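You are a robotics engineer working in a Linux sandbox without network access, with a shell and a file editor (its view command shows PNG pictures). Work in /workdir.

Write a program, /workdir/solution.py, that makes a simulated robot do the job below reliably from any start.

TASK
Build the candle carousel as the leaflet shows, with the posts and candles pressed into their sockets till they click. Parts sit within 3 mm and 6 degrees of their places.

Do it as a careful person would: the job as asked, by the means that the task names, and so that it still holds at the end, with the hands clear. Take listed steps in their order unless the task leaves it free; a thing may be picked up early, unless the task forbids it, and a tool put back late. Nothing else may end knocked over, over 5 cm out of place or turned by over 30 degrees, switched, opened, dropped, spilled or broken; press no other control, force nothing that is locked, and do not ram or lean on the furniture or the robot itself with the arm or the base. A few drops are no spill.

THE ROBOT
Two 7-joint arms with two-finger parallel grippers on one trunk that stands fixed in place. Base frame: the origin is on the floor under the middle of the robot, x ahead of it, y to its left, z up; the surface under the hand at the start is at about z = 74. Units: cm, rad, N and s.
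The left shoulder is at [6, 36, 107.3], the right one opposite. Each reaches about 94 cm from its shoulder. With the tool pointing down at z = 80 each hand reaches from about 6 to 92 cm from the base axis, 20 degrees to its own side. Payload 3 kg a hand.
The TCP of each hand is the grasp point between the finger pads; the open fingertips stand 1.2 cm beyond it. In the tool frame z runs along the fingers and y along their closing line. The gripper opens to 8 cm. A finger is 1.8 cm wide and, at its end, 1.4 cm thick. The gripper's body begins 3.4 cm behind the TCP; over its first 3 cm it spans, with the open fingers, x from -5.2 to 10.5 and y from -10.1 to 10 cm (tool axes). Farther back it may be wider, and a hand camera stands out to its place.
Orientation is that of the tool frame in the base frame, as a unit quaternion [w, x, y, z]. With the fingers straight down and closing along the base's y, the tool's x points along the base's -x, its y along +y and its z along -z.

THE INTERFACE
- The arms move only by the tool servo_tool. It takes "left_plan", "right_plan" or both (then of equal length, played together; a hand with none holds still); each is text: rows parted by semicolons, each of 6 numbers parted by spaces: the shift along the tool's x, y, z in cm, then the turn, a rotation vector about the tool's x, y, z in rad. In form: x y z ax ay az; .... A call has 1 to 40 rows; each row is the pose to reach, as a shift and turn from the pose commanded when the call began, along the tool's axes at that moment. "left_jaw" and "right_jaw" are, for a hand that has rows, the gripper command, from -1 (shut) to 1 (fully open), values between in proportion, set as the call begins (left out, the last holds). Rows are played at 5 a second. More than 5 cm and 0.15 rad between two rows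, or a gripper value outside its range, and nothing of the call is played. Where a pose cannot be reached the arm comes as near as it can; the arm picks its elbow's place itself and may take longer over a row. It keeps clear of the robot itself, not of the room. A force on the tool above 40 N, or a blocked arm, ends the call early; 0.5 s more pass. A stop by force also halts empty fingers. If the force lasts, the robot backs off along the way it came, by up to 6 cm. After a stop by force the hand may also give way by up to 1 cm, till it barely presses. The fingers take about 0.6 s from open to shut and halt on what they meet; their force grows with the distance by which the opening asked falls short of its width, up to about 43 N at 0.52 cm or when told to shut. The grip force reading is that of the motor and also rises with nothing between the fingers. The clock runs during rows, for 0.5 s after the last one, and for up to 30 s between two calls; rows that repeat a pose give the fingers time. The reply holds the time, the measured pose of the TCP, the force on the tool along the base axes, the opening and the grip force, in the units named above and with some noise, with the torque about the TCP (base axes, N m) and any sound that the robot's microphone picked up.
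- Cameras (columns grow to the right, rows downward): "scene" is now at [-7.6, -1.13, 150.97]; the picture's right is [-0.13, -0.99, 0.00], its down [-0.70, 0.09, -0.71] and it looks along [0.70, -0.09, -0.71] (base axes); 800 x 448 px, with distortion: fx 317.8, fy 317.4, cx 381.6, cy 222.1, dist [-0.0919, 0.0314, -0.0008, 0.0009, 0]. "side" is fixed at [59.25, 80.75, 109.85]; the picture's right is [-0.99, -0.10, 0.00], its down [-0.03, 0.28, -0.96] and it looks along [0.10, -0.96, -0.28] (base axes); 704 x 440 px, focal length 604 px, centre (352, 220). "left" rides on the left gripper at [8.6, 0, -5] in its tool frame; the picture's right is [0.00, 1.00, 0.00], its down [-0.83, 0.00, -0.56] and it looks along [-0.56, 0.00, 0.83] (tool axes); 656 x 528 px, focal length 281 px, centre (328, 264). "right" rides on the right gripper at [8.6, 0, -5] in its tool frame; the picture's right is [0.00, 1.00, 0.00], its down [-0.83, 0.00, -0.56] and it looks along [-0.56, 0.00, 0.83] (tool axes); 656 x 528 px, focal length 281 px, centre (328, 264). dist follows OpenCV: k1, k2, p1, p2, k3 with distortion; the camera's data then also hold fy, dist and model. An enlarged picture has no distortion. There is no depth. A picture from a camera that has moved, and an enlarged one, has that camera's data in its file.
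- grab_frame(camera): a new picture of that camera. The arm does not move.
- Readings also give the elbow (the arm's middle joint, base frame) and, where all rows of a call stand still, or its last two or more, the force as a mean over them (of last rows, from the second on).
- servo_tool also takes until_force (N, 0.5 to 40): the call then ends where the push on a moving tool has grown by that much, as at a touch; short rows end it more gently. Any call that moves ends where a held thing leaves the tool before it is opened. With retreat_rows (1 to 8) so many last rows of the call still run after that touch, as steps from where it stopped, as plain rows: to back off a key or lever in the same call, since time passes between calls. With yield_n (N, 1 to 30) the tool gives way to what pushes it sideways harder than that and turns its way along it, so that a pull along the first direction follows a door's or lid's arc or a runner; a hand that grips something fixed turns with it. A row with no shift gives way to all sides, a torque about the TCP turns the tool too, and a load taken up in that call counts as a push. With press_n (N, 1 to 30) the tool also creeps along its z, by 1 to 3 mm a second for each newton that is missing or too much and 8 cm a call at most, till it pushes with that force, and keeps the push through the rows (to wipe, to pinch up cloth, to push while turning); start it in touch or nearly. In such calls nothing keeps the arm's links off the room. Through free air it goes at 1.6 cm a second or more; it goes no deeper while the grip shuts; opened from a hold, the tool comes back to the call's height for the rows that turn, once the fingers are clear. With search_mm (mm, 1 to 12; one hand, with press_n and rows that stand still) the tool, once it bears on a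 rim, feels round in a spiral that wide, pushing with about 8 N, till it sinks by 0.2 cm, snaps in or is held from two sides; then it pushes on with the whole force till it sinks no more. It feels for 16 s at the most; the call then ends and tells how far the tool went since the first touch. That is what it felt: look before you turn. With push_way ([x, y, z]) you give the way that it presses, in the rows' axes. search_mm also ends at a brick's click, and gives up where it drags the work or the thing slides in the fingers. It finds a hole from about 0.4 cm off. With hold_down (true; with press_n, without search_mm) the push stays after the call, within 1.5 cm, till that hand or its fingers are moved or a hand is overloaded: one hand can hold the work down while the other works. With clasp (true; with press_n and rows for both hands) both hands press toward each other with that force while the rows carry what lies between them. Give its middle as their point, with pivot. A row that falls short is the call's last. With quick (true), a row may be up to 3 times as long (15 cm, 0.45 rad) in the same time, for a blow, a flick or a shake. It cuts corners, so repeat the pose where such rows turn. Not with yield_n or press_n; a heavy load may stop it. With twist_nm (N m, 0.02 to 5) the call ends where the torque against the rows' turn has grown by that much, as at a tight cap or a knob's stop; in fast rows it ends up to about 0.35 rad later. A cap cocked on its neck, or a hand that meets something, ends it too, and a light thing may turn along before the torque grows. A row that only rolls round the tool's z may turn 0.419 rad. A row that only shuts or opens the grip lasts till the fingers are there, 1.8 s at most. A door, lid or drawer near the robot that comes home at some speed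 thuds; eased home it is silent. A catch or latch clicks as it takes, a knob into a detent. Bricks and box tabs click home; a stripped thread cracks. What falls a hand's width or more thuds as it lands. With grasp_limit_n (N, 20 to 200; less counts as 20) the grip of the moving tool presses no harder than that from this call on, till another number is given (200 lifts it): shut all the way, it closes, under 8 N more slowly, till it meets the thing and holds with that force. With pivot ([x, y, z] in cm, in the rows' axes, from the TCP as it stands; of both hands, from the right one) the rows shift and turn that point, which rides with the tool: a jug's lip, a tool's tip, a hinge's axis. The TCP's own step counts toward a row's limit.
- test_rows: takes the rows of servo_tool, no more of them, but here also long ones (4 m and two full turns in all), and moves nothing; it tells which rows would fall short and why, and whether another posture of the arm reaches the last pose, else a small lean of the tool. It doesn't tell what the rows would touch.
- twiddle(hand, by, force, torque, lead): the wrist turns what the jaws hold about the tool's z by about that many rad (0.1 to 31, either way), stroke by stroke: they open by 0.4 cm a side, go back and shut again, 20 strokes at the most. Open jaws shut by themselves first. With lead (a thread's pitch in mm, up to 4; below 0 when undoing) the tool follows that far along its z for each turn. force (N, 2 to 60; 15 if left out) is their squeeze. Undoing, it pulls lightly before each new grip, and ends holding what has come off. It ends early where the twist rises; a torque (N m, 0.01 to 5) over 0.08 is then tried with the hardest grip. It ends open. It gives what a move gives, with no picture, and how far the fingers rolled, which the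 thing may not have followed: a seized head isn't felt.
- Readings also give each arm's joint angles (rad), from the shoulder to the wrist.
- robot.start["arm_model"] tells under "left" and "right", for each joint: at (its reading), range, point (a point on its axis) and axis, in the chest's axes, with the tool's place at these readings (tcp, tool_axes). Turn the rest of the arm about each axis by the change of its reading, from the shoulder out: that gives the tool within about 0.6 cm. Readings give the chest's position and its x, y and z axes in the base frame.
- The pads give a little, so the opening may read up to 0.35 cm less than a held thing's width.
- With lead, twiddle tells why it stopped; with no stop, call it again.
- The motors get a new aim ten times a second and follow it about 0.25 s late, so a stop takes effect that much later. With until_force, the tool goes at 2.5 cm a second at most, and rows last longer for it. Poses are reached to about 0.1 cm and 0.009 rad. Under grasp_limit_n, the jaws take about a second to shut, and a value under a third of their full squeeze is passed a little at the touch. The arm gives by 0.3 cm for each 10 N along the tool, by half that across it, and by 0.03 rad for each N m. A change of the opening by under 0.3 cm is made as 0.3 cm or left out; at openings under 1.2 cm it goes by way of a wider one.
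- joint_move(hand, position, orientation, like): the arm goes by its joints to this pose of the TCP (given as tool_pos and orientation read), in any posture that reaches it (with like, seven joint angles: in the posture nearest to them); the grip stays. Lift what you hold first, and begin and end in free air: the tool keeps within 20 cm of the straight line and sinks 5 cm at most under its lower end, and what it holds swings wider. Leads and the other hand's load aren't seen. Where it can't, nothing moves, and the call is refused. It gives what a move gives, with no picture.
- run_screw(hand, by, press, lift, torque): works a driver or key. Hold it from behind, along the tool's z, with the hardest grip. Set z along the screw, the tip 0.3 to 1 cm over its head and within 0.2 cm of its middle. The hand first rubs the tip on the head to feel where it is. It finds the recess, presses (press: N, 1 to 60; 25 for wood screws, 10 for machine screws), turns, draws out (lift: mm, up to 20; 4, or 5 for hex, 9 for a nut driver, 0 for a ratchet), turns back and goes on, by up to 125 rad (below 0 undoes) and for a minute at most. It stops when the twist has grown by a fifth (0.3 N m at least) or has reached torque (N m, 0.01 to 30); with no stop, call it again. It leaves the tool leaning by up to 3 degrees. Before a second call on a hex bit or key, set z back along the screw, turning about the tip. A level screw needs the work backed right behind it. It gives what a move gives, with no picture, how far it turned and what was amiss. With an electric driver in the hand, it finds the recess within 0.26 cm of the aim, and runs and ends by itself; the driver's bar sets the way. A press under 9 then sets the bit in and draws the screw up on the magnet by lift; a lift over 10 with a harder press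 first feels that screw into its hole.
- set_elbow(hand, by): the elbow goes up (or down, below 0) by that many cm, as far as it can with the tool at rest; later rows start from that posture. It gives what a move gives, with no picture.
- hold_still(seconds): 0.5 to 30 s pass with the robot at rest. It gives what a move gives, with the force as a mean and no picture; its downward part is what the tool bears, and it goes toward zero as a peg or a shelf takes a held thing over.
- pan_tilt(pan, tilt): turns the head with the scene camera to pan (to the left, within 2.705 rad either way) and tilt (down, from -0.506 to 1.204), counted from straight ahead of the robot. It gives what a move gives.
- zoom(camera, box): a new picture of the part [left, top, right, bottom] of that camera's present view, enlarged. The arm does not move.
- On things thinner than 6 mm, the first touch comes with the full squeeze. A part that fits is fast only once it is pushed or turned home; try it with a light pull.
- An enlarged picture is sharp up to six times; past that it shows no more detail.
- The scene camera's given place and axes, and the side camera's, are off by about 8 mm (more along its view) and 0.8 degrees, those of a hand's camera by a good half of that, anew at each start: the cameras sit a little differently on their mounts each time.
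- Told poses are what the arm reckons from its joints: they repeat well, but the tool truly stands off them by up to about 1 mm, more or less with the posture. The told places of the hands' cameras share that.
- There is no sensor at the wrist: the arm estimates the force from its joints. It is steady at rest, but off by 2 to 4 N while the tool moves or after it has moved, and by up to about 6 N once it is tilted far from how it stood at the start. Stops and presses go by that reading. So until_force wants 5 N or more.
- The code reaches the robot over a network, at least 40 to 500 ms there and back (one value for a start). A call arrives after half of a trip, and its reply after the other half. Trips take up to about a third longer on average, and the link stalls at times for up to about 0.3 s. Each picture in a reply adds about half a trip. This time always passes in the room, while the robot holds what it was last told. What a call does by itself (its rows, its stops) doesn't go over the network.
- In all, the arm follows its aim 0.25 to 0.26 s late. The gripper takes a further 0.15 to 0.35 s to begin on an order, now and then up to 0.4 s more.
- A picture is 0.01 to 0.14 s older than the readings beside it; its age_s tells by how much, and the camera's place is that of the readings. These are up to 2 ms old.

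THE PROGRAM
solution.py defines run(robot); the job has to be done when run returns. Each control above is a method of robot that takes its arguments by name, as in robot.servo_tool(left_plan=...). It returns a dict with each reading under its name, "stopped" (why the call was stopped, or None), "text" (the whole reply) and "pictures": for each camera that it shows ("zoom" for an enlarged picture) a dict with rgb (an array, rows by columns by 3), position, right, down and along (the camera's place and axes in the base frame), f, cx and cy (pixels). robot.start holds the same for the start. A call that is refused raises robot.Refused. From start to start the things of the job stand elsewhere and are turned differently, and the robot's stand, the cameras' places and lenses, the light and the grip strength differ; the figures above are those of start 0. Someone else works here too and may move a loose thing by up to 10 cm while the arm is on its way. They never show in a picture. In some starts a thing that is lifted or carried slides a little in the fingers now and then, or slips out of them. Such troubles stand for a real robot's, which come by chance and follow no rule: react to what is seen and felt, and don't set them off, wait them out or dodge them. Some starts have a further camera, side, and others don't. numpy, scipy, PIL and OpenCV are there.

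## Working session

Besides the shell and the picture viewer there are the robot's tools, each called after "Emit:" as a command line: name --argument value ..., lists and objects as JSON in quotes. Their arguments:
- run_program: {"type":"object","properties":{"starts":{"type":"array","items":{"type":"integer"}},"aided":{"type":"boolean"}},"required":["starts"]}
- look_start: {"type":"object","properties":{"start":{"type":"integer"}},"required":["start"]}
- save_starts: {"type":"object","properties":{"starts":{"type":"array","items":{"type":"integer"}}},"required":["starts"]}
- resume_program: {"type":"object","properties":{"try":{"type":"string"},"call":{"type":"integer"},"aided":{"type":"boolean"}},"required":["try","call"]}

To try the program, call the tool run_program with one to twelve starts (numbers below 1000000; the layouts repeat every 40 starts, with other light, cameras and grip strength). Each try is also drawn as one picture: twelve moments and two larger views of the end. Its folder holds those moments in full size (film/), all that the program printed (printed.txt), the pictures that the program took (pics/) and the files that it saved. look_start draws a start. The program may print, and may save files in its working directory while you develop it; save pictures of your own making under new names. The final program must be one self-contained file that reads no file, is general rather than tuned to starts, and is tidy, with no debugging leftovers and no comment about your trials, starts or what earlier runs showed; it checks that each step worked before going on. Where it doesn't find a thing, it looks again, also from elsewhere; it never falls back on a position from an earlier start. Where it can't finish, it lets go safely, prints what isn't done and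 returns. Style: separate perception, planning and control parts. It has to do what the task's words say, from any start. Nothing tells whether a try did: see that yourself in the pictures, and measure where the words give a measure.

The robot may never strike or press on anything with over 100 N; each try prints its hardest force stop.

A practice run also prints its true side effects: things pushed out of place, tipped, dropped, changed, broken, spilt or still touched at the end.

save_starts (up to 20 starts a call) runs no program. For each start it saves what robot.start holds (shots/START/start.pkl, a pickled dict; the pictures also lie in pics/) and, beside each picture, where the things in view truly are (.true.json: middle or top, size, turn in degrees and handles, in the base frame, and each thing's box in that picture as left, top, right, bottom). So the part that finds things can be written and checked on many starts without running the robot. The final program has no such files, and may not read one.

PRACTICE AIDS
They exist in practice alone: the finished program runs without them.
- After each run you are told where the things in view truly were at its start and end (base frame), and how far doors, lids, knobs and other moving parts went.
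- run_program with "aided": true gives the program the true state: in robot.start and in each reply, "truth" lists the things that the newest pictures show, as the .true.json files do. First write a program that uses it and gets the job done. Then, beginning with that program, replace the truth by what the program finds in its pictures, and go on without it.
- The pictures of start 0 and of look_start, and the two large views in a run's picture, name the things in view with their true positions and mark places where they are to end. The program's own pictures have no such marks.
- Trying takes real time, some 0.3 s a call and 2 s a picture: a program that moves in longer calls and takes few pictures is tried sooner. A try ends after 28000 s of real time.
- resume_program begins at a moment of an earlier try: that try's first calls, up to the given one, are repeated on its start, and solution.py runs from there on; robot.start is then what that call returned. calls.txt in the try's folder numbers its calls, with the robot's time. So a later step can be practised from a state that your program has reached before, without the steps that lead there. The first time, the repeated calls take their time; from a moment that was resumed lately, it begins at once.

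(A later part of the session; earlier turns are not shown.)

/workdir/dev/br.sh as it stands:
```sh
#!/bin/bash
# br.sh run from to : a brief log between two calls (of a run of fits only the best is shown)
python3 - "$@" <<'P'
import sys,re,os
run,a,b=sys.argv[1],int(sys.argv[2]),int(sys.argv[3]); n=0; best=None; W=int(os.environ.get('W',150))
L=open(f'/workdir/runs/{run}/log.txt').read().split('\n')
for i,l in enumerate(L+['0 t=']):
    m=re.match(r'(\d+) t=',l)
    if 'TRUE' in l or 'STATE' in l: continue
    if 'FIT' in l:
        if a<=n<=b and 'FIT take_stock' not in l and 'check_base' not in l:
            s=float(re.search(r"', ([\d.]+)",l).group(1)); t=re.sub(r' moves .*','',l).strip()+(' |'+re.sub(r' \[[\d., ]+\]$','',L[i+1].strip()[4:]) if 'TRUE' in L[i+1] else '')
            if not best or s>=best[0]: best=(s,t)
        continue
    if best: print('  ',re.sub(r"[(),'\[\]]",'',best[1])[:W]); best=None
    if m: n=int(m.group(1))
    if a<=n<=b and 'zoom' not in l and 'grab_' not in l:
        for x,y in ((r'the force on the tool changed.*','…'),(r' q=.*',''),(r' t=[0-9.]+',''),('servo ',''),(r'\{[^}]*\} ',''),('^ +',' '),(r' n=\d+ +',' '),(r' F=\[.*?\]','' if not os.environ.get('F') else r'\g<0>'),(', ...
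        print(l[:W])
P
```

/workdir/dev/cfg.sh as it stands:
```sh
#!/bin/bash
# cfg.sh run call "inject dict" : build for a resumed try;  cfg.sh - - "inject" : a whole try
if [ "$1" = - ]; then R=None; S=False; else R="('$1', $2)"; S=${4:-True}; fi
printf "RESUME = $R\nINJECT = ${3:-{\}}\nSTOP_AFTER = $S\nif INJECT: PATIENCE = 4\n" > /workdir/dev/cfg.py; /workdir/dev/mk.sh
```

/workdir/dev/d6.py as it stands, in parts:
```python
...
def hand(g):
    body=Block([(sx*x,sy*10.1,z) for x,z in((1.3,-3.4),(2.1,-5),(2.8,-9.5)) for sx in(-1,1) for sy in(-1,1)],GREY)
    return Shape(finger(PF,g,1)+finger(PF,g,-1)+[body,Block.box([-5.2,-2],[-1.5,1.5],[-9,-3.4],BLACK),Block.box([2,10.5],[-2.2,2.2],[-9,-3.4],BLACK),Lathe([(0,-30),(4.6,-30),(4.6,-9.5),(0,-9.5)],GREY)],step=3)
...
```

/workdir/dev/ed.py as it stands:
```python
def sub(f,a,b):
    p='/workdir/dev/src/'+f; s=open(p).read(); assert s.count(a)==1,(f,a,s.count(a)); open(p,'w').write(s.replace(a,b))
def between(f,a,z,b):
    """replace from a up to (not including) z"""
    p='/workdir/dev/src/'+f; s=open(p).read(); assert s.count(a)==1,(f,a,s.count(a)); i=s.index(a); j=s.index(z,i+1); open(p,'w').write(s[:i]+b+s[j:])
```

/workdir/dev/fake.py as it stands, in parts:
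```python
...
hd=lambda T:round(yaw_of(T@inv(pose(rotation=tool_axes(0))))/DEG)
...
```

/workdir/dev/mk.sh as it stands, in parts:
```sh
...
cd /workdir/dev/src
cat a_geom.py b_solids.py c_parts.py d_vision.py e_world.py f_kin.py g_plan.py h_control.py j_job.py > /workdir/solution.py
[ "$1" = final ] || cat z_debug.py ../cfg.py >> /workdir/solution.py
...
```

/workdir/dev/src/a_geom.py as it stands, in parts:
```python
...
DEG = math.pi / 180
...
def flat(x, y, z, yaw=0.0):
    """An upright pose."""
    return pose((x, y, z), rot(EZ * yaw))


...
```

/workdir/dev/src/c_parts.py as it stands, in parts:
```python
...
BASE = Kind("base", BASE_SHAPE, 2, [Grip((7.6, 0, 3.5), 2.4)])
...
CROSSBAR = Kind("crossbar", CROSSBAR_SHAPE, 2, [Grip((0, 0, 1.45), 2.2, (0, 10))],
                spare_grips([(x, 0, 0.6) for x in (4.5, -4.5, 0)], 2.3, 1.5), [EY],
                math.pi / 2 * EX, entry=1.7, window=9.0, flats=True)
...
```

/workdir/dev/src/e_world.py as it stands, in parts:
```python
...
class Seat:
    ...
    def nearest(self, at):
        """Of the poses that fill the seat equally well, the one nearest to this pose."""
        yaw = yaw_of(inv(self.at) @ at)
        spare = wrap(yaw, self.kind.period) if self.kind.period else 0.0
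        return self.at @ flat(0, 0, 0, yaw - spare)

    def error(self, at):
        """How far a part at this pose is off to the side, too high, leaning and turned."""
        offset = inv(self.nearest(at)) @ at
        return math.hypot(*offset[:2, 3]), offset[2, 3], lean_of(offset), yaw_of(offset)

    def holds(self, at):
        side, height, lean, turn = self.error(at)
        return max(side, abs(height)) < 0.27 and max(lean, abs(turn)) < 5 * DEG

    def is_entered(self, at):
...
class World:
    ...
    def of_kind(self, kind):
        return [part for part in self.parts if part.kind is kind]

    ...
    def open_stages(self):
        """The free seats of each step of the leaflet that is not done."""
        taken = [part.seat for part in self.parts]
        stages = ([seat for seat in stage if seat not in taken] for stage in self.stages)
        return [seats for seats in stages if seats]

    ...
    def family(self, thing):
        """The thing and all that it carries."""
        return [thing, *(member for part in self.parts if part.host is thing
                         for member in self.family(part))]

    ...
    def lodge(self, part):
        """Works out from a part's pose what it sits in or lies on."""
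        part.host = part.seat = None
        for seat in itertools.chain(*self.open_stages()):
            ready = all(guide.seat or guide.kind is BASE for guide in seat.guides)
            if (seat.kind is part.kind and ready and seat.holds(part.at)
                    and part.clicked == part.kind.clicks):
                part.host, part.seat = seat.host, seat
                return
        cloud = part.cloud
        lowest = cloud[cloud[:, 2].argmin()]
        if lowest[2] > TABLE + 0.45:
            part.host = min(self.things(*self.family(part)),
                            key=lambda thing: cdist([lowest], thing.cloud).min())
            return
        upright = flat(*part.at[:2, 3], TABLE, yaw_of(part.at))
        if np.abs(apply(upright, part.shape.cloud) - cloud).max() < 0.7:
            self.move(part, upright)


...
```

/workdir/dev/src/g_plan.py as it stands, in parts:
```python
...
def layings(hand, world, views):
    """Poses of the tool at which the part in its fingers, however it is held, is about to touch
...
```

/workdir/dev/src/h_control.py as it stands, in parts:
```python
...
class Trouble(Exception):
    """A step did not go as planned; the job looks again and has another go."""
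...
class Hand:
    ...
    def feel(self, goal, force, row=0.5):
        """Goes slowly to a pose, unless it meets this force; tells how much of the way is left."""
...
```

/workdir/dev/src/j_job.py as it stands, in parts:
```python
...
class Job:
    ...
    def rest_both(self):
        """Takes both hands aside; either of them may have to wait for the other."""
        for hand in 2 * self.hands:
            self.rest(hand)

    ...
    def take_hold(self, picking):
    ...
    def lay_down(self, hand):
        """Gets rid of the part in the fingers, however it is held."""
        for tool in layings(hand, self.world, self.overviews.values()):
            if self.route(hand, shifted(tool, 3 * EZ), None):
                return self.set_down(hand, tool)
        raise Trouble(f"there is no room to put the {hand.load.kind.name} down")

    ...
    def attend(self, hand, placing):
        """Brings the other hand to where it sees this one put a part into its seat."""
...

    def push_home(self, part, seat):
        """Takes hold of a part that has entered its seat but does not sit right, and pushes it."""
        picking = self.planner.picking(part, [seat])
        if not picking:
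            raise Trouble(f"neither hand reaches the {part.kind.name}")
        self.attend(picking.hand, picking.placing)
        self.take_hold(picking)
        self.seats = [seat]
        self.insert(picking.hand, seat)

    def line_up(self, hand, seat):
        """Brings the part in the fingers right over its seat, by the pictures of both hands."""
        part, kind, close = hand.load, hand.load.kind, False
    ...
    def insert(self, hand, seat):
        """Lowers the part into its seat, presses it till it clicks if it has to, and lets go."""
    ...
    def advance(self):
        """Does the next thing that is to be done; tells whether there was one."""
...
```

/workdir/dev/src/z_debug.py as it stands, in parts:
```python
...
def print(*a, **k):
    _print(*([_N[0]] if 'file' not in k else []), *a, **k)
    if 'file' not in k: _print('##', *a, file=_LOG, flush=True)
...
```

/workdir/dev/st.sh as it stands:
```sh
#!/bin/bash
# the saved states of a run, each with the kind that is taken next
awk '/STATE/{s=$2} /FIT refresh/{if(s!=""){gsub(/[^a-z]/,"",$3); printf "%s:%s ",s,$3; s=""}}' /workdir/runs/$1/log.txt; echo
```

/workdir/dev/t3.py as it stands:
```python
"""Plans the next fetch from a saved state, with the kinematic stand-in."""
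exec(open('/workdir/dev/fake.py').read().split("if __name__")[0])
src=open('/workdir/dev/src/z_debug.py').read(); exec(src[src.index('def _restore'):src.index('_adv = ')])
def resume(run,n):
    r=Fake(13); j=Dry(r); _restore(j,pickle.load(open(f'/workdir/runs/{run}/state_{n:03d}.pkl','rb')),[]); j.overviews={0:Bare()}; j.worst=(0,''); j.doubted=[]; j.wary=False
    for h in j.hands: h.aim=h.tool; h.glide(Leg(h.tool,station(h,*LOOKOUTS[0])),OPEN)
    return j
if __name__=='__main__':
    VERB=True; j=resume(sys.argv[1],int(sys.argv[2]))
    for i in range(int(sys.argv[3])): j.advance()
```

```bash
cd /workdir/dev; cat fake.py
```

```text
"""Dry run of the planning with a kinematic stand-in for the robot; perception is skipped."""
exec(open('/workdir/dev/off.py').read())
class Fake:
    class Refused(Exception): pass
    def __init__(s,n):
        s.start=pickle.load(open(f'/workdir/shots/{n}/start.pkl','rb')); s.r=dict(s.start); s.n=0; s.rows=0
        chest=pose(s.start["chest position"],np.array(s.start["chest axes"]).T)
        s.ch={h:Chain(s.start['arm_model'][h],chest) for h in('left','right')}; s.q={h:np.array(s.start[h+'_joint angles']) for h in s.ch}
        s.T={h:s.ch[h].forward(s.q[h])[0] for h in s.ch}; s.upd(); s.start=dict(s.r); s.minslack=9; s.maxsw=0
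    def upd(s):
        for h in s.ch:
            x,y,z,w=Rotation.from_matrix(s.T[h][:3,:3]).as_quat(); s.r[h+'_tool_pos']=s.T[h][:3,3].copy(); s.r[h+'_orientation']=[w,x,y,z]; s.r[h+'_joint angles']=s.q[h].copy()
    def servo_tool(s,**a):
        s.n+=1
        for h in s.ch:
            if h+'_plan' in a:
                T0=s.T[h]; prev=T0
                for row in a[h+'_plan'].split(';'):
                    v=np.array(row.split(),float); T=T0@pose(v[:3],rot(v[3:])); s.rows+=1
                    assert math.dist(T[:3,3],prev[:3,3])<5 and np.linalg.norm(rotvec(T@inv(prev)))<.15; prev=T
                    q=s.ch[h].follow(T,s.q[h]); sl=s.ch[h].slack(q); s.minslack=min(s.minslack,sl)
                    if sl<0: print('   !! limit',h,T[:3,3],q); break
                    s.q[h]=q; s.T[h]=T; s.maxsw=max(s.maxsw,abs(q[2]))
                if h+'_jaw' in a: s.r[h+'_finger_gap']=(a[h+'_jaw']+1)*4 or s.width
        s.upd(); return dict(s.r,stopped=None,text='click')
    def set_elbow(s,hand,by):
        q=s.q[hand].copy()
        for i in range(30):
            q[2]*=.85; q=s.ch[hand].follow(s.T[hand],q)
        s.q[hand]=q; s.upd(); return dict(s.r,stopped=None,text='')
    width=0
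def truthworld(n):
    T=[]
    for f in glob.glob(f'/workdir/shots/{n}/pics/*.true.json'):
        for t in json.load(open(f))['things']:
            if not any(x['name']==t['name'] and x['centre']==t['centre'] for x in T): T.append(t)
    w=World()
    for k in(BASE,TURNTABLE,CROSSBAR,TREE):
        w.parts+=[Part(k,flat(*t['centre'][:2],TABLE,t['yaw']*DEG)) for t in T if k.name in t['name']]
    for r,at in zip(RACKS,(flat(89,18.5,74,math.pi/2),flat(75,-33.5,74),flat(78.5,32,74))):
        b=Thing(r.shape,at); w.racks.append(b); w.parts+=[Part(k,at@s,b) for k,s in r.slots]
    return w
class Bare:
    def project(s,p): return p,None
    def like(s,p,c,b): return (p[:,0]>53.8)*1.
hd=lambda T:round(yaw_of(T@inv(pose(rotation=tool_axes(0))))/DEG)
class Dry(Job):
    def survey(s):
        s.world=s.planner.world=truthworld(s.n); s.overviews={0:Bare()}; s.world.stages=leaflet(s.world)
        for h in s.hands: h.glide(Leg(h.tool,station(h,*REST)),OPEN)
    def refresh(s,hand,part): return 0
    def take_stock(s): raise RuntimeError('trouble')
    def check_base(s,*a): pass
    def measure_hold(s,*a): return 0
    def line_up(s,hand,seat): hand.feel(seat.nearest(hand.load.at)@flat(0,0,seat.kind.entry+HOVER)@hand.hold,7)
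    def lower(s,hand,seat,h,row): hand.shift((h-seat.error(hand.load.at)[1])*EZ,7); hand.link.clicks+=1; return True
    def check_seated(s,*a): pass
    def inspect(s):
        for h in s.hands: s.travel(h,station(h,*INSPECTION),OPEN)
        s.inspected=True
    def take_hold(s,t):
        s.hands[0].link.robot.width=t.grip.width-.1
        if VERB: print(' ',t.part.kind.name,t.hand.side,'cost %.2f'%t.cost,'pick',t.tool[:3,3],hd(t.tool),'tilt',round(tilt_of(t.tool)/DEG),'offset',round(np.linalg.norm(rotvec(t.offset))/DEG),*(('place',t.placing.tool[:3,3],hd(t.placing.tool)) if t.placing else ()),'%.1fs'%(time.time()-s.t0))
        s.worst=max(s.worst,(round(float(t.cost),2),t.part.kind.name)); Job.take_hold(s,t)
    def hand_over(s,g,t):
        s.hands[0].link.robot.width=t.grip.width-.1
        if VERB: print('    handover cost %.2f'%t.cost,'giver',(t.meeting@g.hold)[:3,3],(t.meeting@g.hold)[:3,2],'taker',(t.meeting@t.hold)[:3,2],'pitch',round(tilt_of(t.hold)/DEG),'%.1fs'%(time.time()-s.t0))
        Job.hand_over(s,g,t)
    t0=time.time()
if __name__=='__main__':
    import traceback
    VERB=len(sys.argv)==2
    for n in map(int,sys.argv[1:]):
        r=Fake(n); j=Dry(r); j.n=n; j.worst=(0,''); t0=time.time()
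        try: j.build()
        except RuntimeError: pass
        print(n,'calls',r.n,'rows',r.rows,'minslack %.2f'%r.minslack,'swivel %.2f'%r.maxsw,'worst',j.worst,'site',j.world.parts[0].at[:2,3],'%.0fs'%(time.time()-t0))
```

```bash
cd /workdir/dev; sed -i "s/s.r\[h+'_finger_gap'\]=(a\[h+'_jaw'\]+1)\*4 or s.width/s.r[h+'_finger_gap']=max((a[h+'_jaw']+1)*4,s.width)/" fake.py; timeout 500 python3 fake.py 0 1 2>&1 | tail -5; cat > t2.py <<'E'
exec(open('/workdir/dev/t3.py').read().split("if __name__")[0])
VERB=True
for name,n in (('031_start80',38),):
    j=resume(name,n); j.advance(); h=[h for h in j.hands if h.load][0]
    j.rest_both(); t=time.time(); L=list(layings(h,j.world,j.overviews.values())); print(len(L),time.time()-t,[(np.round(x[:3,3]),hd(x)) for x in L[:8]]); j.lay_down(h); print(j.world.of_kind(CROSSBAR)[0].at)
E
python3 t2.py
```

```text
The carousel is built.
0 calls 311 rows 1935 minslack 0.17 swivel 0.89 worst (3.71, 'vane') site [65. -2.] 23s
The carousel is built.
1 calls 306 rows 1978 minslack 0.09 swivel 0.78 worst (3.7, 'vane') site [65. -2.] 24sTraceback (most recent call last):
  File "/workdir/dev/t2.py", line 1, in <module>
    exec(open('/workdir/dev/t3.py').read().split("if __name__")[0])
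    ~~~~^^^^^^^^^^^^^^^^^^^^^^^^^^^^^^^^^^^^^^^^^^^^^^^^^^^^^^^^^^^
  File "<string>", line 2
    exec(open('/workdir/dev/fake.py').read().split("
                                                   ^
SyntaxError: unterminated string literal (detected at line 2)
```

Emit:
run_program --starts '[120,121,122,123,124,125,126,127]' --aided true

```text
start 120: the program ran to its end; ended at 365 s after 200 calls; force stops 0; side effects: none; picture: runs/032_start120/film.png
truly, at the start (base frame, cm): carousel base middle [76.7, -5.1, 75.8], turned -97.0 degrees; carousel turntable middle [64.8, 21.4, 75.5], turned -77.0 degrees; wooden fir tree middle [76.9, 24.6, 77.1], turned 103.0 degrees; wooden fir tree middle [78.5, 19.4, 77.1], turned 95.0 degrees; carousel crossbar middle [58.4, -1.9, 74.6], turned -90.0 degrees; fan spindle middle [89.1, 12.4, 84.3], turned -90.0 degrees; fan vane middle [64.0, -38.1, 77.7], turned -90.0 degrees; fan vane middle [68.4, -28.8, 77.7], turned 90.0 degrees; fan vane middle [72.8, -38.1, 77.7], turned -90.0 degrees; fan vane middle [77.2, -28.8, 77.7], turned 90.0 degrees; fan vane middle [81.6, -38.1, 77.7], turned -90.0 degrees; fan vane middle [86.0, -28.8, 77.7], turned 90.0 degrees; carousel post middle [89.0, 24.7, 82.4], turned 90.0 degrees; carousel post middle [89.0, 19.3, 82.4], turned 90.0 degrees; small taper candle middle [70.2, 32.0, 78.3], turned 90.0 degrees; small taper candle middle [75.7, 32.0, 78.3], turned 90.0 degrees
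truly, at the end (base frame, cm): carousel base middle [65.6, -1.2, 75.8], turned -43.0 degrees; carousel turntable middle [65.6, -1.2, 78.0], turned -42.0 degrees; wooden fir tree middle [63.1, -3.9, 80.3], turned -74.0 degrees; wooden fir tree middle [68.1, 1.6, 80.3], turned 9.0 degrees; carousel crossbar middle [68.0, 48.0, 74.6], turned 0.0 degrees; fan spindle middle [89.1, 12.4, 84.3], turned -90.0 degrees; fan vane middle [64.0, -38.1, 77.7], turned -90.0 degrees; fan vane middle [68.4, -28.8, 77.7], turned 90.0 degrees; fan vane middle [72.8, -38.1, 77.7], turned -90.0 degrees; fan vane middle [77.2, -28.8, 77.7], turned 90.0 degrees; fan vane middle [81.6, -38.1, 77.7], turned -90.0 degrees; fan vane middle [86.0, -28.8, 77.7], turned 90.0 degrees; carousel post middle [89.0, 24.7, 82.4], turned 90.0 degrees; carousel post middle [89.0, 19.3, 82.4], turned 90.0 degrees; small taper candle middle [70.2, 32.0, 78.3], turned 90.0 degrees; small taper candle middle [75.7, 32.0, 78.3], turned 90.0 degrees
31 INJECT moved crossbar [4.2 0.6 0. ]
32 the crossbar is not where it was
44 the crossbar could not be taken
67 INJECT moved base [ 6.7 -0.5  0. ]
68 the base is not where it was
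85 INJECT moved turntable [7.3 1.1 0. ]
86 the turntable is not where it was
122 INJECT moved tree [-6.6  7.3  0. ]
123 the tree is not where it was
162 INJECT moved tree [-6.2  7.3  0. ]
163 the tree is not where it was
200 Not done: 2 x post, 4 x candle, 1 x crossbar, 1 x spindle, 6 x vane
200 calls 200 real 247 cpu 49

start 121: the program ran to its end; ended at 223 s after 122 calls; force stops 0; side effects: none; picture: runs/032_start121/film.png
truly, at the start (base frame, cm): carousel base middle [76.5, -7.5, 75.8], turned -83.0 degrees; carousel turntable middle [65.7, 16.7, 75.5], turned -54.0 degrees; wooden fir tree middle [80.3, 24.6, 77.1], turned 118.0 degrees; wooden fir tree middle [77.3, 14.0, 77.1], turned 58.0 degrees; carousel crossbar middle [60.0, -10.7, 74.6], turned -98.0 degrees; fan spindle middle [89.1, 12.4, 84.3], turned -90.0 degrees; fan vane middle [64.0, -38.1, 77.7], turned -90.0 degrees; fan vane middle [68.4, -28.9, 77.7], turned 90.0 degrees; fan vane middle [72.8, -38.1, 77.7], turned -90.0 degrees; fan vane middle [77.2, -28.9, 77.7], turned 90.0 degrees; fan vane middle [81.6, -38.1, 77.7], turned -90.0 degrees; fan vane middle [86.0, -28.9, 77.7], turned 90.0 degrees; carousel post middle [89.0, 24.7, 82.4], turned 90.0 degrees; carousel post middle [89.0, 19.3, 82.4], turned 90.0 degrees; small taper candle middle [70.2, 32.0, 78.3], turned 90.0 degrees; small taper candle middle [75.7, 32.0, 78.3], turned 90.0 degrees
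truly, at the end (base frame, cm): carousel base middle [65.6, -1.2, 75.8], turned -42.0 degrees; carousel turntable middle [65.6, -1.1, 78.0], turned -49.0 degrees; wooden fir tree middle [80.3, 24.6, 77.1], turned 118.0 degrees; wooden fir tree middle [77.3, 14.0, 77.1], turned 58.0 degrees; carousel crossbar middle [62.1, 40.0, 74.6], turned -90.0 degrees; fan spindle middle [89.1, 12.4, 84.3], turned -90.0 degrees; fan vane middle [64.0, -38.1, 77.7], turned -90.0 degrees; fan vane middle [68.4, -28.9, 77.7], turned 90.0 degrees; fan vane middle [72.8, -38.1, 77.7], turned -90.0 degrees; fan vane middle [77.2, -28.9, 77.7], turned 90.0 degrees; fan vane middle [81.6, -38.1, 77.7], turned -90.0 degrees; fan vane middle [86.0, -28.9, 77.7], turned 90.0 degrees; carousel post middle [89.0, 24.7, 82.4], turned 90.0 degrees; carousel post middle [89.0, 19.3, 82.4], turned 90.0 degrees; small taper candle middle [70.2, 32.0, 78.3], turned 90.0 degrees; small taper candle middle [75.7, 32.0, 78.3], turned 90.0 degrees
31 INJECT moved crossbar [-8.9 -2.7  0. ]
32 the crossbar is not where it was
54 INJECT moved base [-5.6 -0.2  0. ]
55 the base is not where it was
72 INJECT moved turntable [ 6.7 -0.2  0. ]
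73 the turntable is not where it was
103 the turntable does not sit right
120 the turntable does not sit right
122 Not done: 1 x turntable, 2 x tree, 2 x post, 4 x candle, 1 x crossbar, 1 x spindle, 6 x vane
122 calls 122 real 155 cpu 30

start 122: the program ran to its end; ended at 436 s after 185 calls; force stops 0; side effects: none; picture: runs/032_start122/film.png
truly, at the start (base frame, cm): carousel base middle [79.0, -8.7, 75.8], turned -86.0 degrees; carousel turntable middle [65.8, 20.2, 75.5], turned -62.0 degrees; wooden fir tree middle [77.3, 23.9, 77.1], turned 92.0 degrees; wooden fir tree middle [81.0, 16.8, 77.1], turned 95.0 degrees; carousel crossbar middle [59.7, -16.9, 74.6], turned -83.0 degrees; fan spindle middle [89.1, 12.4, 84.3], turned -90.0 degrees; fan vane middle [64.0, -38.1, 77.7], turned -90.0 degrees; fan vane middle [68.4, -28.9, 77.7], turned 90.0 degrees; fan vane middle [72.8, -38.1, 77.7], turned -90.0 degrees; fan vane middle [77.2, -28.9, 77.7], turned 90.0 degrees; fan vane middle [81.6, -38.1, 77.7], turned -90.0 degrees; fan vane middle [86.0, -28.9, 77.7], turned 90.0 degrees; carousel post middle [89.0, 24.7, 82.4], turned 90.0 degrees; carousel post middle [89.0, 19.3, 82.4], turned 90.0 degrees; small taper candle middle [70.2, 32.0, 78.3], turned 90.0 degrees; small taper candle middle [75.7, 32.0, 78.3], turned 90.0 degrees
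truly, at the end (base frame, cm): carousel base middle [65.7, -1.1, 75.8], turned -43.0 degrees; carousel turntable middle [65.6, -1.2, 78.0], turned -44.0 degrees; wooden fir tree middle [63.1, -3.8, 80.3], turned -85.0 degrees; wooden fir tree middle [68.2, 1.5, 80.3], turned 5.0 degrees; carousel crossbar middle [76.1, -58.0, 74.6], turned -180.0 degrees; fan spindle middle [89.1, 12.4, 84.3], turned -90.0 degrees; fan vane middle [64.0, -38.1, 77.7], turned -90.0 degrees; fan vane middle [68.4, -28.9, 77.7], turned 90.0 degrees; fan vane middle [72.8, -38.1, 77.7], turned -90.0 degrees; fan vane middle [77.2, -28.9, 77.7], turned 90.0 degrees; fan vane middle [81.6, -38.1, 77.7], turned -90.0 degrees; fan vane middle [86.0, -28.9, 77.7], turned 90.0 degrees; carousel post middle [89.0, 24.7, 82.4], turned 90.0 degrees; carousel post middle [89.0, 19.3, 82.4], turned 90.0 degrees; small taper candle middle [70.2, 32.0, 78.3], turned 90.0 degrees; small taper candle middle [75.7, 32.0, 78.3], turned 90.0 degrees
46 INJECT moved base [-1.5  2.4  0. ]
47 the base has been moved
62 INJECT moved turntable [ 5.2 -8.4  0. ]
63 the turntable is not where it was
102 INJECT moved tree [-0.3  5.3  0. ]
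103 the tree is not where it was
143 INJECT moved tree [ 0.2 -2.4  0. ]
144 the tree has been moved
185 Not done: 2 x post, 4 x candle, 1 x crossbar, 1 x spindle, 6 x vane
185 calls 185 real 263 cpu 46

start 123: the program ran to its end; ended at 350 s after 177 calls; force stops 0; side effects: none; picture: runs/032_start123/film.png
truly, at the start (base frame, cm): carousel base middle [75.5, -8.4, 75.8], turned -90.0 degrees; carousel turntable middle [64.4, 12.7, 75.5], turned -65.0 degrees; wooden fir tree middle [68.8, 23.3, 77.1], turned 100.0 degrees; wooden fir tree middle [76.1, 7.7, 77.1], turned 68.0 degrees; carousel crossbar middle [58.2, -10.4, 74.6], turned -97.0 degrees; fan spindle middle [89.1, 12.4, 84.3], turned -90.0 degrees; fan vane middle [64.0, -38.1, 77.7], turned -90.0 degrees; fan vane middle [68.4, -28.8, 77.7], turned 90.0 degrees; fan vane middle [72.8, -38.1, 77.7], turned -90.0 degrees; fan vane middle [77.2, -28.8, 77.7], turned 90.0 degrees; fan vane middle [81.6, -38.1, 77.7], turned -90.0 degrees; fan vane middle [86.0, -28.8, 77.7], turned 90.0 degrees; carousel post middle [89.0, 24.7, 82.4], turned 90.0 degrees; carousel post middle [89.0, 19.3, 82.4], turned 90.0 degrees; small taper candle middle [70.2, 32.0, 78.3], turned 90.0 degrees; small taper candle middle [75.7, 32.0, 78.3], turned 90.0 degrees
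truly, at the end (base frame, cm): carousel base middle [65.6, -5.2, 75.8], turned -43.0 degrees; carousel turntable middle [65.6, -5.2, 78.0], turned 136.0 degrees; wooden fir tree middle [63.1, -7.9, 80.3], turned 44.0 degrees; wooden fir tree middle [68.2, -2.6, 80.3], turned -16.0 degrees; carousel crossbar middle [60.1, 40.1, 74.6], turned -90.0 degrees; fan spindle middle [89.1, 12.4, 84.3], turned -90.0 degrees; fan vane middle [64.0, -38.1, 77.7], turned -90.0 degrees; fan vane middle [68.4, -28.8, 77.7], turned 90.0 degrees; fan vane middle [72.8, -38.1, 77.7], turned -90.0 degrees; fan vane middle [77.2, -28.8, 77.7], turned 90.0 degrees; fan vane middle [81.6, -38.1, 77.7], turned -90.0 degrees; fan vane middle [86.0, -28.8, 77.7], turned 90.0 degrees; carousel post middle [89.0, 24.7, 82.4], turned 90.0 degrees; carousel post middle [89.0, 19.3, 82.4], turned 90.0 degrees; small taper candle middle [70.2, 32.0, 78.3], turned 90.0 degrees; small taper candle middle [75.7, 32.0, 78.3], turned 90.0 degrees
31 INJECT moved crossbar [5.2 4.2 0. ]
32 the crossbar is not where it was
55 INJECT moved base [-4.5 -5.8  0. ]
56 the base is not where it was
73 INJECT moved turntable [-6.6 -0.2  0. ]
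74 the turntable is not where it was
137 INJECT moved tree [-2.1 -3.5  0. ]
138 the tree is not where it was
177 Not done: 2 x post, 4 x candle, 1 x crossbar, 1 x spindle, 6 x vane
177 calls 177 real 240 cpu 47

start 124: the program ran to its end; ended at 323 s after 172 calls; force stops 0; side effects: none; picture: runs/032_start124/film.png
truly, at the start (base frame, cm): carousel base middle [77.7, -7.8, 75.8], turned -73.0 degrees; carousel turntable middle [65.9, 18.4, 75.5], turned -54.0 degrees; wooden fir tree middle [79.8, 23.5, 77.1], turned 70.0 degrees; wooden fir tree middle [80.8, 16.8, 77.1], turned 61.0 degrees; carousel crossbar middle [59.9, -9.0, 74.6], turned -91.0 degrees; fan spindle middle [89.1, 12.4, 84.3], turned -90.0 degrees; fan vane middle [64.0, -38.1, 77.7], turned -90.0 degrees; fan vane middle [68.4, -28.9, 77.7], turned 90.0 degrees; fan vane middle [72.8, -38.1, 77.7], turned -90.0 degrees; fan vane middle [77.2, -28.9, 77.7], turned 90.0 degrees; fan vane middle [81.6, -38.1, 77.7], turned -90.0 degrees; fan vane middle [86.0, -28.9, 77.7], turned 90.0 degrees; carousel post middle [89.0, 24.7, 82.4], turned 90.0 degrees; carousel post middle [89.0, 19.3, 82.4], turned 90.0 degrees; small taper candle middle [70.2, 32.0, 78.3], turned 90.0 degrees; small taper candle middle [75.7, 32.0, 78.3], turned 90.0 degrees
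truly, at the end (base frame, cm): carousel base middle [65.7, -1.2, 75.8], turned -43.0 degrees; carousel turntable middle [65.7, -1.2, 78.0], turned -42.0 degrees; wooden fir tree middle [63.2, -4.0, 80.3], turned -10.0 degrees; wooden fir tree middle [68.2, 1.5, 80.3], turned -41.0 degrees; carousel crossbar middle [62.1, 39.8, 74.6], turned -90.0 degrees; fan spindle middle [89.1, 12.4, 84.3], turned -90.0 degrees; fan vane middle [64.0, -38.1, 77.7], turned -90.0 degrees; fan vane middle [68.4, -28.9, 77.7], turned 90.0 degrees; fan vane middle [72.8, -38.1, 77.7], turned -90.0 degrees; fan vane middle [77.2, -28.9, 77.7], turned 90.0 degrees; fan vane middle [81.6, -38.1, 77.7], turned -90.0 degrees; fan vane middle [86.0, -28.9, 77.7], turned 90.0 degrees; carousel post middle [89.0, 24.7, 82.4], turned 90.0 degrees; carousel post middle [89.0, 19.3, 82.4], turned 90.0 degrees; small taper candle middle [70.2, 32.0, 78.3], turned 90.0 degrees; small taper candle middle [75.7, 32.0, 78.3], turned 90.0 degrees
31 INJECT moved crossbar [1.8 1.5 0. ]
32 the crossbar is not where it was
55 INJECT moved base [ 1.4 -4.5  0. ]
56 the base is not where it was
98 INJECT moved tree [-2.5  1.1  0. ]
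99 the tree has been moved
134 INJECT moved tree [ 9.2 -2.9  0. ]
135 the tree is not where it was
172 Not done: 2 x post, 4 x candle, 1 x crossbar, 1 x spindle, 6 x vane
172 calls 172 real 224 cpu 44

start 125: the program ran to its end; ended at 355 s after 185 calls; force stops 0; side effects: none; picture: runs/032_start125/film.png
truly, at the start (base frame, cm): carousel base middle [76.4, -4.2, 75.8], turned -94.0 degrees; carousel turntable middle [67.6, 16.8, 75.5], turned -97.0 degrees; wooden fir tree middle [82.3, 23.8, 77.1], turned 106.0 degrees; wooden fir tree middle [79.4, 14.7, 77.1], turned 81.0 degrees; carousel crossbar middle [58.8, -0.1, 74.6], turned -92.0 degrees; fan spindle middle [89.1, 12.4, 84.3], turned -90.0 degrees; fan vane middle [64.0, -38.1, 77.7], turned -90.0 degrees; fan vane middle [68.4, -28.9, 77.7], turned 90.0 degrees; fan vane middle [72.8, -38.1, 77.7], turned -90.0 degrees; fan vane middle [77.2, -28.9, 77.7], turned 90.0 degrees; fan vane middle [81.6, -38.1, 77.7], turned -90.0 degrees; fan vane middle [86.0, -28.9, 77.7], turned 90.0 degrees; carousel post middle [89.0, 24.7, 82.4], turned 90.0 degrees; carousel post middle [89.0, 19.3, 82.4], turned 90.0 degrees; small taper candle middle [70.2, 32.0, 78.3], turned 90.0 degrees; small taper candle middle [75.7, 32.0, 78.3], turned 90.0 degrees
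truly, at the end (base frame, cm): carousel base middle [65.8, -1.3, 75.8], turned -43.0 degrees; carousel turntable middle [65.7, -1.3, 78.0], turned -44.0 degrees; wooden fir tree middle [68.3, 1.3, 80.3], turned 5.0 degrees; wooden fir tree middle [63.2, -3.9, 80.3], turned -26.0 degrees; carousel crossbar middle [76.1, 45.9, 74.6], turned 0.0 degrees; fan spindle middle [89.1, 12.4, 84.3], turned -90.0 degrees; fan vane middle [64.0, -38.1, 77.7], turned -90.0 degrees; fan vane middle [68.4, -28.9, 77.7], turned 90.0 degrees; fan vane middle [72.8, -38.1, 77.7], turned -90.0 degrees; fan vane middle [77.2, -28.9, 77.7], turned 90.0 degrees; fan vane middle [81.6, -38.1, 77.7], turned -90.0 degrees; fan vane middle [86.0, -28.9, 77.7], turned 90.0 degrees; carousel post middle [89.0, 24.7, 82.4], turned 90.0 degrees; carousel post middle [89.0, 19.3, 82.4], turned 90.0 degrees; small taper candle middle [70.2, 32.0, 78.3], turned 90.0 degrees; small taper candle middle [75.7, 32.0, 78.3], turned 90.0 degrees
31 INJECT moved crossbar [-5.3 -7.1  0. ]
32 the crossbar is not where it was
54 INJECT moved base [ 1.3 -9.4  0. ]
55 the base is not where it was
72 INJECT moved turntable [ 0.7 -8.3  0. ]
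73 the turntable is not where it was
107 INJECT moved tree [-1.6  1.3  0. ]
108 the tree has been moved
145 INJECT moved tree [-3.8  3.1  0. ]
146 the tree is not where it was
185 Not done: 2 x post, 4 x candle, 1 x crossbar, 1 x spindle, 6 x vane
185 calls 185 real 234 cpu 47

start 126: the program ran to its end; ended at 355 s after 177 calls; force stops 0; side effects: none; picture: runs/032_start126/film.png
truly, at the start (base frame, cm): carousel base middle [76.5, -7.9, 75.8], turned -81.0 degrees; carousel turntable middle [66.0, 17.2, 75.5], turned -52.0 degrees; wooden fir tree middle [80.8, 20.5, 77.1], turned 78.0 degrees; wooden fir tree middle [79.3, 11.7, 77.1], turned 128.0 degrees; carousel crossbar middle [59.1, -6.4, 74.6], turned -99.0 degrees; fan spindle middle [89.1, 12.4, 84.3], turned -90.0 degrees; fan vane middle [64.0, -38.1, 77.7], turned -90.0 degrees; fan vane middle [68.4, -28.8, 77.7], turned 90.0 degrees; fan vane middle [72.8, -38.1, 77.7], turned -90.0 degrees; fan vane middle [77.2, -28.8, 77.7], turned 90.0 degrees; fan vane middle [81.6, -38.1, 77.7], turned -90.0 degrees; fan vane middle [86.0, -28.8, 77.7], turned 90.0 degrees; carousel post middle [89.0, 24.7, 82.4], turned 90.0 degrees; carousel post middle [89.0, 19.3, 82.4], turned 90.0 degrees; small taper candle middle [70.2, 32.0, 78.3], turned 90.0 degrees; small taper candle middle [75.7, 32.0, 78.3], turned 90.0 degrees
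truly, at the end (base frame, cm): carousel base middle [65.7, -1.3, 75.8], turned -43.0 degrees; carousel turntable middle [65.7, -1.3, 78.0], turned 137.0 degrees; wooden fir tree middle [68.2, 1.4, 80.3], turned -12.0 degrees; wooden fir tree middle [63.2, -4.0, 80.3], turned 14.0 degrees; carousel crossbar middle [62.0, 40.0, 74.6], turned -90.0 degrees; fan spindle middle [89.1, 12.4, 84.3], turned -90.0 degrees; fan vane middle [64.0, -38.1, 77.7], turned -90.0 degrees; fan vane middle [68.4, -28.8, 77.7], turned 90.0 degrees; fan vane middle [72.8, -38.1, 77.7], turned -90.0 degrees; fan vane middle [77.2, -28.8, 77.7], turned 90.0 degrees; fan vane middle [81.6, -38.1, 77.7], turned -90.0 degrees; fan vane middle [86.0, -28.8, 77.7], turned 90.0 degrees; carousel post middle [89.0, 24.7, 82.4], turned 90.0 degrees; carousel post middle [89.0, 19.3, 82.4], turned 90.0 degrees; small taper candle middle [70.2, 32.0, 78.3], turned 90.0 degrees; small taper candle middle [75.7, 32.0, 78.3], turned 90.0 degrees
31 INJECT moved crossbar [-2.1 -1.4  0. ]
32 the crossbar has been moved
52 INJECT moved base [ 0.8 -3.5  0. ]
53 the base is not where it was
70 INJECT moved turntable [-8.5  3.9  0. ]
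71 the turntable is not where it was
140 INJECT moved tree [ 4.9 -4.6  0. ]
141 the tree is not where it was
177 Not done: 2 x post, 4 x candle, 1 x crossbar, 1 x spindle, 6 x vane
177 calls 177 real 228 cpu 42

start 127: the program ran to its end; ended at 297 s after 156 calls; force stops 0; side effects: none; picture: runs/032_start127/film.png
truly, at the start (base frame, cm): carousel base middle [79.0, -7.7, 75.8], turned -104.0 degrees; carousel turntable middle [65.7, 18.6, 75.5], turned -55.0 degrees; wooden fir tree middle [83.2, 26.2, 77.1], turned 82.0 degrees; wooden fir tree middle [76.9, 15.0, 77.1], turned 74.0 degrees; carousel crossbar middle [59.7, -5.7, 74.6], turned -97.0 degrees; fan spindle middle [89.1, 12.4, 84.3], turned -90.0 degrees; fan vane middle [64.0, -38.1, 77.7], turned -90.0 degrees; fan vane middle [68.4, -28.9, 77.7], turned 90.0 degrees; fan vane middle [72.8, -38.1, 77.7], turned -90.0 degrees; fan vane middle [77.2, -28.9, 77.7], turned 90.0 degrees; fan vane middle [81.6, -38.1, 77.7], turned -90.0 degrees; fan vane middle [86.0, -28.9, 77.7], turned 90.0 degrees; carousel post middle [89.0, 24.7, 82.4], turned 90.0 degrees; carousel post middle [89.0, 19.3, 82.4], turned 90.0 degrees; small taper candle middle [70.2, 32.0, 78.3], turned 90.0 degrees; small taper candle middle [75.7, 32.0, 78.3], turned 90.0 degrees
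truly, at the end (base frame, cm): carousel base middle [65.7, -1.2, 75.8], turned -43.0 degrees; carousel turntable middle [65.7, -1.2, 78.0], turned -42.0 degrees; wooden fir tree middle [68.1, 1.5, 80.3], turned -24.0 degrees; wooden fir tree middle [63.2, -4.0, 80.3], turned 68.0 degrees; carousel crossbar middle [70.3, -50.0, 74.6], turned -180.0 degrees; fan spindle middle [89.1, 12.4, 84.3], turned -90.0 degrees; fan vane middle [64.0, -38.1, 77.7], turned -90.0 degrees; fan vane middle [68.4, -28.9, 77.7], turned 90.0 degrees; fan vane middle [72.8, -38.1, 77.7], turned -90.0 degrees; fan vane middle [77.2, -28.9, 77.7], turned 90.0 degrees; fan vane middle [81.6, -38.1, 77.7], turned -90.0 degrees; fan vane middle [86.0, -28.9, 77.7], turned 90.0 degrees; carousel post middle [89.0, 24.7, 82.4], turned 90.0 degrees; carousel post middle [89.0, 19.3, 82.4], turned 90.0 degrees; small taper candle middle [70.2, 32.0, 78.3], turned 90.0 degrees; small taper candle middle [75.7, 32.0, 78.3], turned 90.0 degrees
56 INJECT moved turntable [-5.1  2.9  0. ]
57 the turntable is not where it was
89 INJECT moved tree [6.9 6.7 0. ]
90 the tree is not where it was
156 Not done: 2 x post, 4 x candle, 1 x crossbar, 1 x spindle, 6 x vane
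156 calls 156 real 211 cpu 40
```

```bash
cd /workdir/dev; W=150 ./br.sh 032_start121 76 122; echo; W=150 ./br.sh 032_start120 36 56
```

```text
   FIT fit_resting turntable 0.91 65.64 16.56 75.52 126.6 0.0 | turntable 65.7 16.7 75.5 -54.0 0
80 right watch<attend<fetch p=[53.23 -21.97 91.3] gap=8.0
81 left travel<take_hold<pick p=[65.6 16.56 82.51] gap=3.74
   FIT refresh turntable 0.86 65.68 16.64 75.55 126.4 0.0 | turntable 65.7 16.7 75.5 -54.0 0
83 left take_hold<pick<fetch p=[65.69 16.69 81.6] gap=3.74
84 left take_hold<pick<fetch p=[65.66 16.62 76.64] gap=3.74
85 left set_gap<grasp<take_hold p=[65.67 16.62 76.66] gap=2.06
86 left set_gap<ease<pick p=[65.67 16.62 76.66] gap=2.07
87 left pick<fetch p=[65.65 16.6 77.95] gap=2.07
88 right watch<attend<deliver p=[65.29 -25.21 91.2] gap=8.0
90 left travel<deliver<forward p=[65.63 16.63 83.0] gap=2.07
91 left travel<deliver<forward p=[65.57 -1.28 83.03] gap=2.07
   FIT fit_held turntable 0.91 65.51 -1.31 81.95 136.5 0.4 | turntable 65.5 -1.3 81.9 -43.0 0
94 left line_up<deliver<forward p=[65.6 -1.31 81.06] gap=2.07
   FIT line_up turntable 0.91 65.55 -1.33 79.95 137.6 0.5 base 0.88 65.57 -1.21 75.88 137.5 0.1 | turntable 65.6 -1.3 79.9 -42.0 0
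97 left line_up<deliver<forward p=[65.61 -1.17 81.02] gap=2.07
98 left deliver<forward p=[65.6 -1.17 80.72] gap=2.07
 CENTRE turntable [-0.02  0.02] 0 [-0.02  0.02]
99 left lower<<genexpr><insert p=[65.65 -1.22 79.16] gap=1.99
 TEXT ["stopped in row 14 (left hand): …
 LOWER turntable [-0.02  0.02  1.55  0.1   0.21] [ 0.03 -0.03 -0.01  0.1   0.21]
100 left set_gap<release<withdraw p=[65.65 -1.22 79.17] gap=3.7
101 left withdraw<insert<deliver p=[65.58 -1.17 85.11] gap=3.7
   FIT check_seated turntable 0.9 65.61 -1.24 78.08 131.0 0.3 base 0.91 65.6 -1.2 75.89 137.5 0.1 | turntable 65.6 -1.2 78.0 -49.0 0
 SEATED turntable [ 0.03  0.02  0.   -0.11] False
## the turntable does not sit right
104 left travel<take_stock p=[63.04 18.08 105.96] gap=8.0
105 right travel<take_stock p=[62.87 -18.05 106.0] gap=8.0
   FIT search turntable 0.9 65.57 -1.28 78.09 131.0 0.0 | turntable 65.6 -1.2 78.0 -49.0 0
110 left watch<attend<push_home p=[70.67 18.57 95.97] gap=8.0
111 right travel<take_hold<push_home p=[65.54 -1.23 85.13] gap=3.67
   FIT refresh turntable 0.89 65.52 -1.37 78.08 130.9 0.1 | turntable 65.6 -1.2 78.0 -49.0 0
113 right take_hold<push_home<fetch p=[65.58 -1.37 84.23] gap=3.67
114 right take_hold<push_home<fetch p=[65.54 -1.32 79.19] gap=3.67
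115 right set_gap<grasp<take_hold p=[65.52 -1.37 79.17] gap=2.06
116 right lower<<genexpr><insert p=[65.54 -1.36 79.16] gap=2.06
 TEXT ["stopped in row 4 (right hand): …
 LOWER turntable [-0.04 -0.12  0.02  0.15 -6.6 ] [-0.02 -0.11  0.01  0.34 -6.72]
117 right set_gap<release<withdraw p=[65.54 -1.36 79.17] gap=3.66
118 right withdraw<insert<push_home p=[65.57 -1.4 85.11] gap=3.66
   FIT check_seated turntable 0.89 65.51 -1.26 78.08 131.3 0.1 base 0.9 65.51 -1.3 75.88 137.5 0.1 | turntable 65.6 -1.1 78.0 -49.0 0
 SEATED turntable [ 0.04  0.02  0.   -0.11] False
## the turntable does not sit right
121 left rest<rest_both<finish p=[60.04 45.98 103.98] gap=8.0
122 right rest<rest_both<finish p=[60.15 -46.03 103.95] gap=3.66
## Not done: 1 x turntable 2 x tree 2 x post 4 x candle 1 x crossbar 1 x spindle 6 x vane
## calls 122 real 155 cpu 30


   FIT fit_resting crossbar 0.96 58.48 -1.88 74.66 89.7 0.0 | crossbar 58.4 -1.9 74.6 -90.0 0
39 right rest<travel<take_hold p=[59.95 -46.0 103.93] gap=8.0
40 left travel<take_hold<pick p=[58.52 -1.91 81.46] gap=3.68
   FIT refresh crossbar 0.97 58.53 -1.8 74.62 89.5 0.0 | crossbar 58.4 -1.9 74.6 -90.0 0
42 left take_hold<pick<fetch p=[58.57 -1.74 80.43] gap=3.68
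43 left take_hold<pick<fetch p=[58.66 -1.86 76.43] gap=3.68
 TEXT ["stopped in row 10 (left hand): …
44 left take_hold<pick<fetch p=[58.52 -1.75 81.44] gap=3.68
## the crossbar could not be taken
45 left travel<take_stock p=[63.03 17.94 106.02] gap=7.97
46 right travel<take_stock p=[62.93 -18.0 106.05] gap=8.0
   FIT fit_resting crossbar 0.93 62.29 -6.83 74.59 90.5 0.0 | crossbar 62.2 -6.8 74.6 -89.0 0
51 right rest<travel<take_hold p=[60.01 -46.03 104.05] gap=8.0
52 left travel<take_hold<pick p=[62.24 -6.84 105.99] gap=7.97
53 left travel<take_hold<pick p=[62.25 -6.84 81.52] gap=3.74
   FIT refresh crossbar 0.97 62.25 -6.71 74.61 90.5 0.0 | crossbar 62.2 -6.8 74.6 -89.0 0
55 left take_hold<pick<fetch p=[62.31 -6.71 80.49] gap=3.74
56 left take_hold<pick<fetch p=[62.22 -6.68 75.44] gap=3.74
```

```bash
cd /workdir/dev; python3 - <<'E'
from ed import *
sub('e_world.py','''    def holds(self, at):
        side, height, lean, turn = self.error(at)
        return max(side, abs(height)) < 0.27 and max(lean, abs(turn)) < 5 * DEG
''','''    def holds(self, at, any_turn=False):
        side, height, lean, turn = self.error(at)
        return max(side, abs(height)) < 0.27 and max(lean, 0 if any_turn else abs(turn)) < 5 * DEG
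''')
sub('e_world.py','''        part.host = part.seat = None
        for seat in itertools.chain(*self.open_stages()):
            ready = all(guide.seat or guide.kind is BASE for guide in seat.guides)
            if (seat.kind is part.kind and ready and seat.holds(part.at)
''','''        part.host = part.seat = None
        spins = len(self.family(part)) > 1    # the turntable and the spindle, once they are laden
        for seat in itertools.chain(*self.open_stages()):
            ready = all(guide.seat or guide.kind is BASE for guide in seat.guides)
            if (seat.kind is part.kind and ready and seat.holds(part.at, spins)
''')
between('j_job.py','    def push_home(','    def line_up(','''    def push_home(self, part, seat):
        """Sets a part straight that has entered its seat but does not sit right, and pushes it."""
        picking = self.planner.picking(part, [seat])
        if not picking:
            raise Trouble(f"neither hand reaches the {part.kind.name}")
        hand, self.seats = picking.hand, [seat]
        self.attend(hand, picking.placing)
        self.take_hold(picking)
        hand.feel(seat.nearest(part.at) @ flat(0, 0, seat.error(part.at)[1]) @ hand.hold, 7)
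        self.insert(hand, seat)

''')
E
./st.sh 032_start121; ./cfg.sh 032_start121 109 "{'until':6}"
```

```text
30:crossbar 38:crossbar 53:base 61:base 70:turntable 79:turntable 109:turntable 
2804 /workdir/solution.py
```

Emit:
resume_program --try "032_start121" --call 109 --aided true

```text
start 121: the program ran to its end; ended at 222 s after 15 calls; force stops 0; side effects: none; picture: runs/033_start121/film.png
truly, at the start (base frame, cm): carousel base middle [76.5, -7.5, 75.8], turned -83.0 degrees; carousel turntable middle [65.7, 16.7, 75.5], turned -54.0 degrees; wooden fir tree middle [80.3, 24.6, 77.1], turned 118.0 degrees; wooden fir tree middle [77.3, 14.0, 77.1], turned 58.0 degrees; carousel crossbar middle [60.0, -10.7, 74.6], turned -98.0 degrees; fan spindle middle [89.1, 12.4, 84.3], turned -90.0 degrees; fan vane middle [64.0, -38.1, 77.7], turned -90.0 degrees; fan vane middle [68.4, -28.9, 77.7], turned 90.0 degrees; fan vane middle [72.8, -38.1, 77.7], turned -90.0 degrees; fan vane middle [77.2, -28.9, 77.7], turned 90.0 degrees; fan vane middle [81.6, -38.1, 77.7], turned -90.0 degrees; fan vane middle [86.0, -28.9, 77.7], turned 90.0 degrees; carousel post middle [89.0, 24.7, 82.4], turned 90.0 degrees; carousel post middle [89.0, 19.3, 82.4], turned 90.0 degrees; small taper candle middle [70.2, 32.0, 78.3], turned 90.0 degrees; small taper candle middle [75.7, 32.0, 78.3], turned 90.0 degrees
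truly, at the end (base frame, cm): carousel base middle [65.6, -1.2, 75.8], turned -42.0 degrees; carousel turntable middle [65.6, -1.1, 78.0], turned -43.0 degrees; wooden fir tree middle [80.3, 24.6, 77.1], turned 118.0 degrees; wooden fir tree middle [77.3, 14.0, 77.1], turned 58.0 degrees; carousel crossbar middle [62.1, 40.0, 74.6], turned -90.0 degrees; fan spindle middle [89.1, 12.4, 84.3], turned -90.0 degrees; fan vane middle [64.0, -38.1, 77.7], turned -90.0 degrees; fan vane middle [68.4, -28.9, 77.7], turned 90.0 degrees; fan vane middle [72.8, -38.1, 77.7], turned -90.0 degrees; fan vane middle [77.2, -28.9, 77.7], turned 90.0 degrees; fan vane middle [81.6, -38.1, 77.7], turned -90.0 degrees; fan vane middle [86.0, -28.9, 77.7], turned 90.0 degrees; carousel post middle [89.0, 24.7, 82.4], turned 90.0 degrees; carousel post middle [89.0, 19.3, 82.4], turned 90.0 degrees; small taper candle middle [70.2, 32.0, 78.3], turned 90.0 degrees; small taper candle middle [75.7, 32.0, 78.3], turned 90.0 degrees
124 Not done: 2 x tree, 2 x post, 4 x candle, 1 x crossbar, 1 x spindle, 6 x vane
124 calls 124 real 71 cpu 2
```

```bash
cd /workdir/dev; grep -n "centre\b\|\.middle =" src/b_solids.py; grep -n "double\|twin" src/*.py | grep -v "^src/c_parts"
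```

```text
48:def circle_edge(centre, radius, normal_a, normal_b, colour):
52:    return Edges(centre + radius * radial, np.cross(EZ, radial),
164:        self.centre = self.cloud[self.colours == self.colour].mean(0)
168:        self.middle = (low + high) / 2
src/e_world.py:216:            either_way = kind.twin is END_OVER_END and not part.held
src/e_world.py:218:                      for at in ([part.at, kind.double(part.at)] if either_way else [part.at])
src/e_world.py:233:        if kind.twin is not None:
src/e_world.py:234:            starts += [kind.double(start) for start in starts]
src/e_world.py:237:            part.at = kind.double(kind.double(part.at))
src/e_world.py:249:            either_way = kind.twin is END_OVER_END and lean_of(at) > 1
src/e_world.py:250:            starts += [at, kind.double(at)] if either_way else [at]
```

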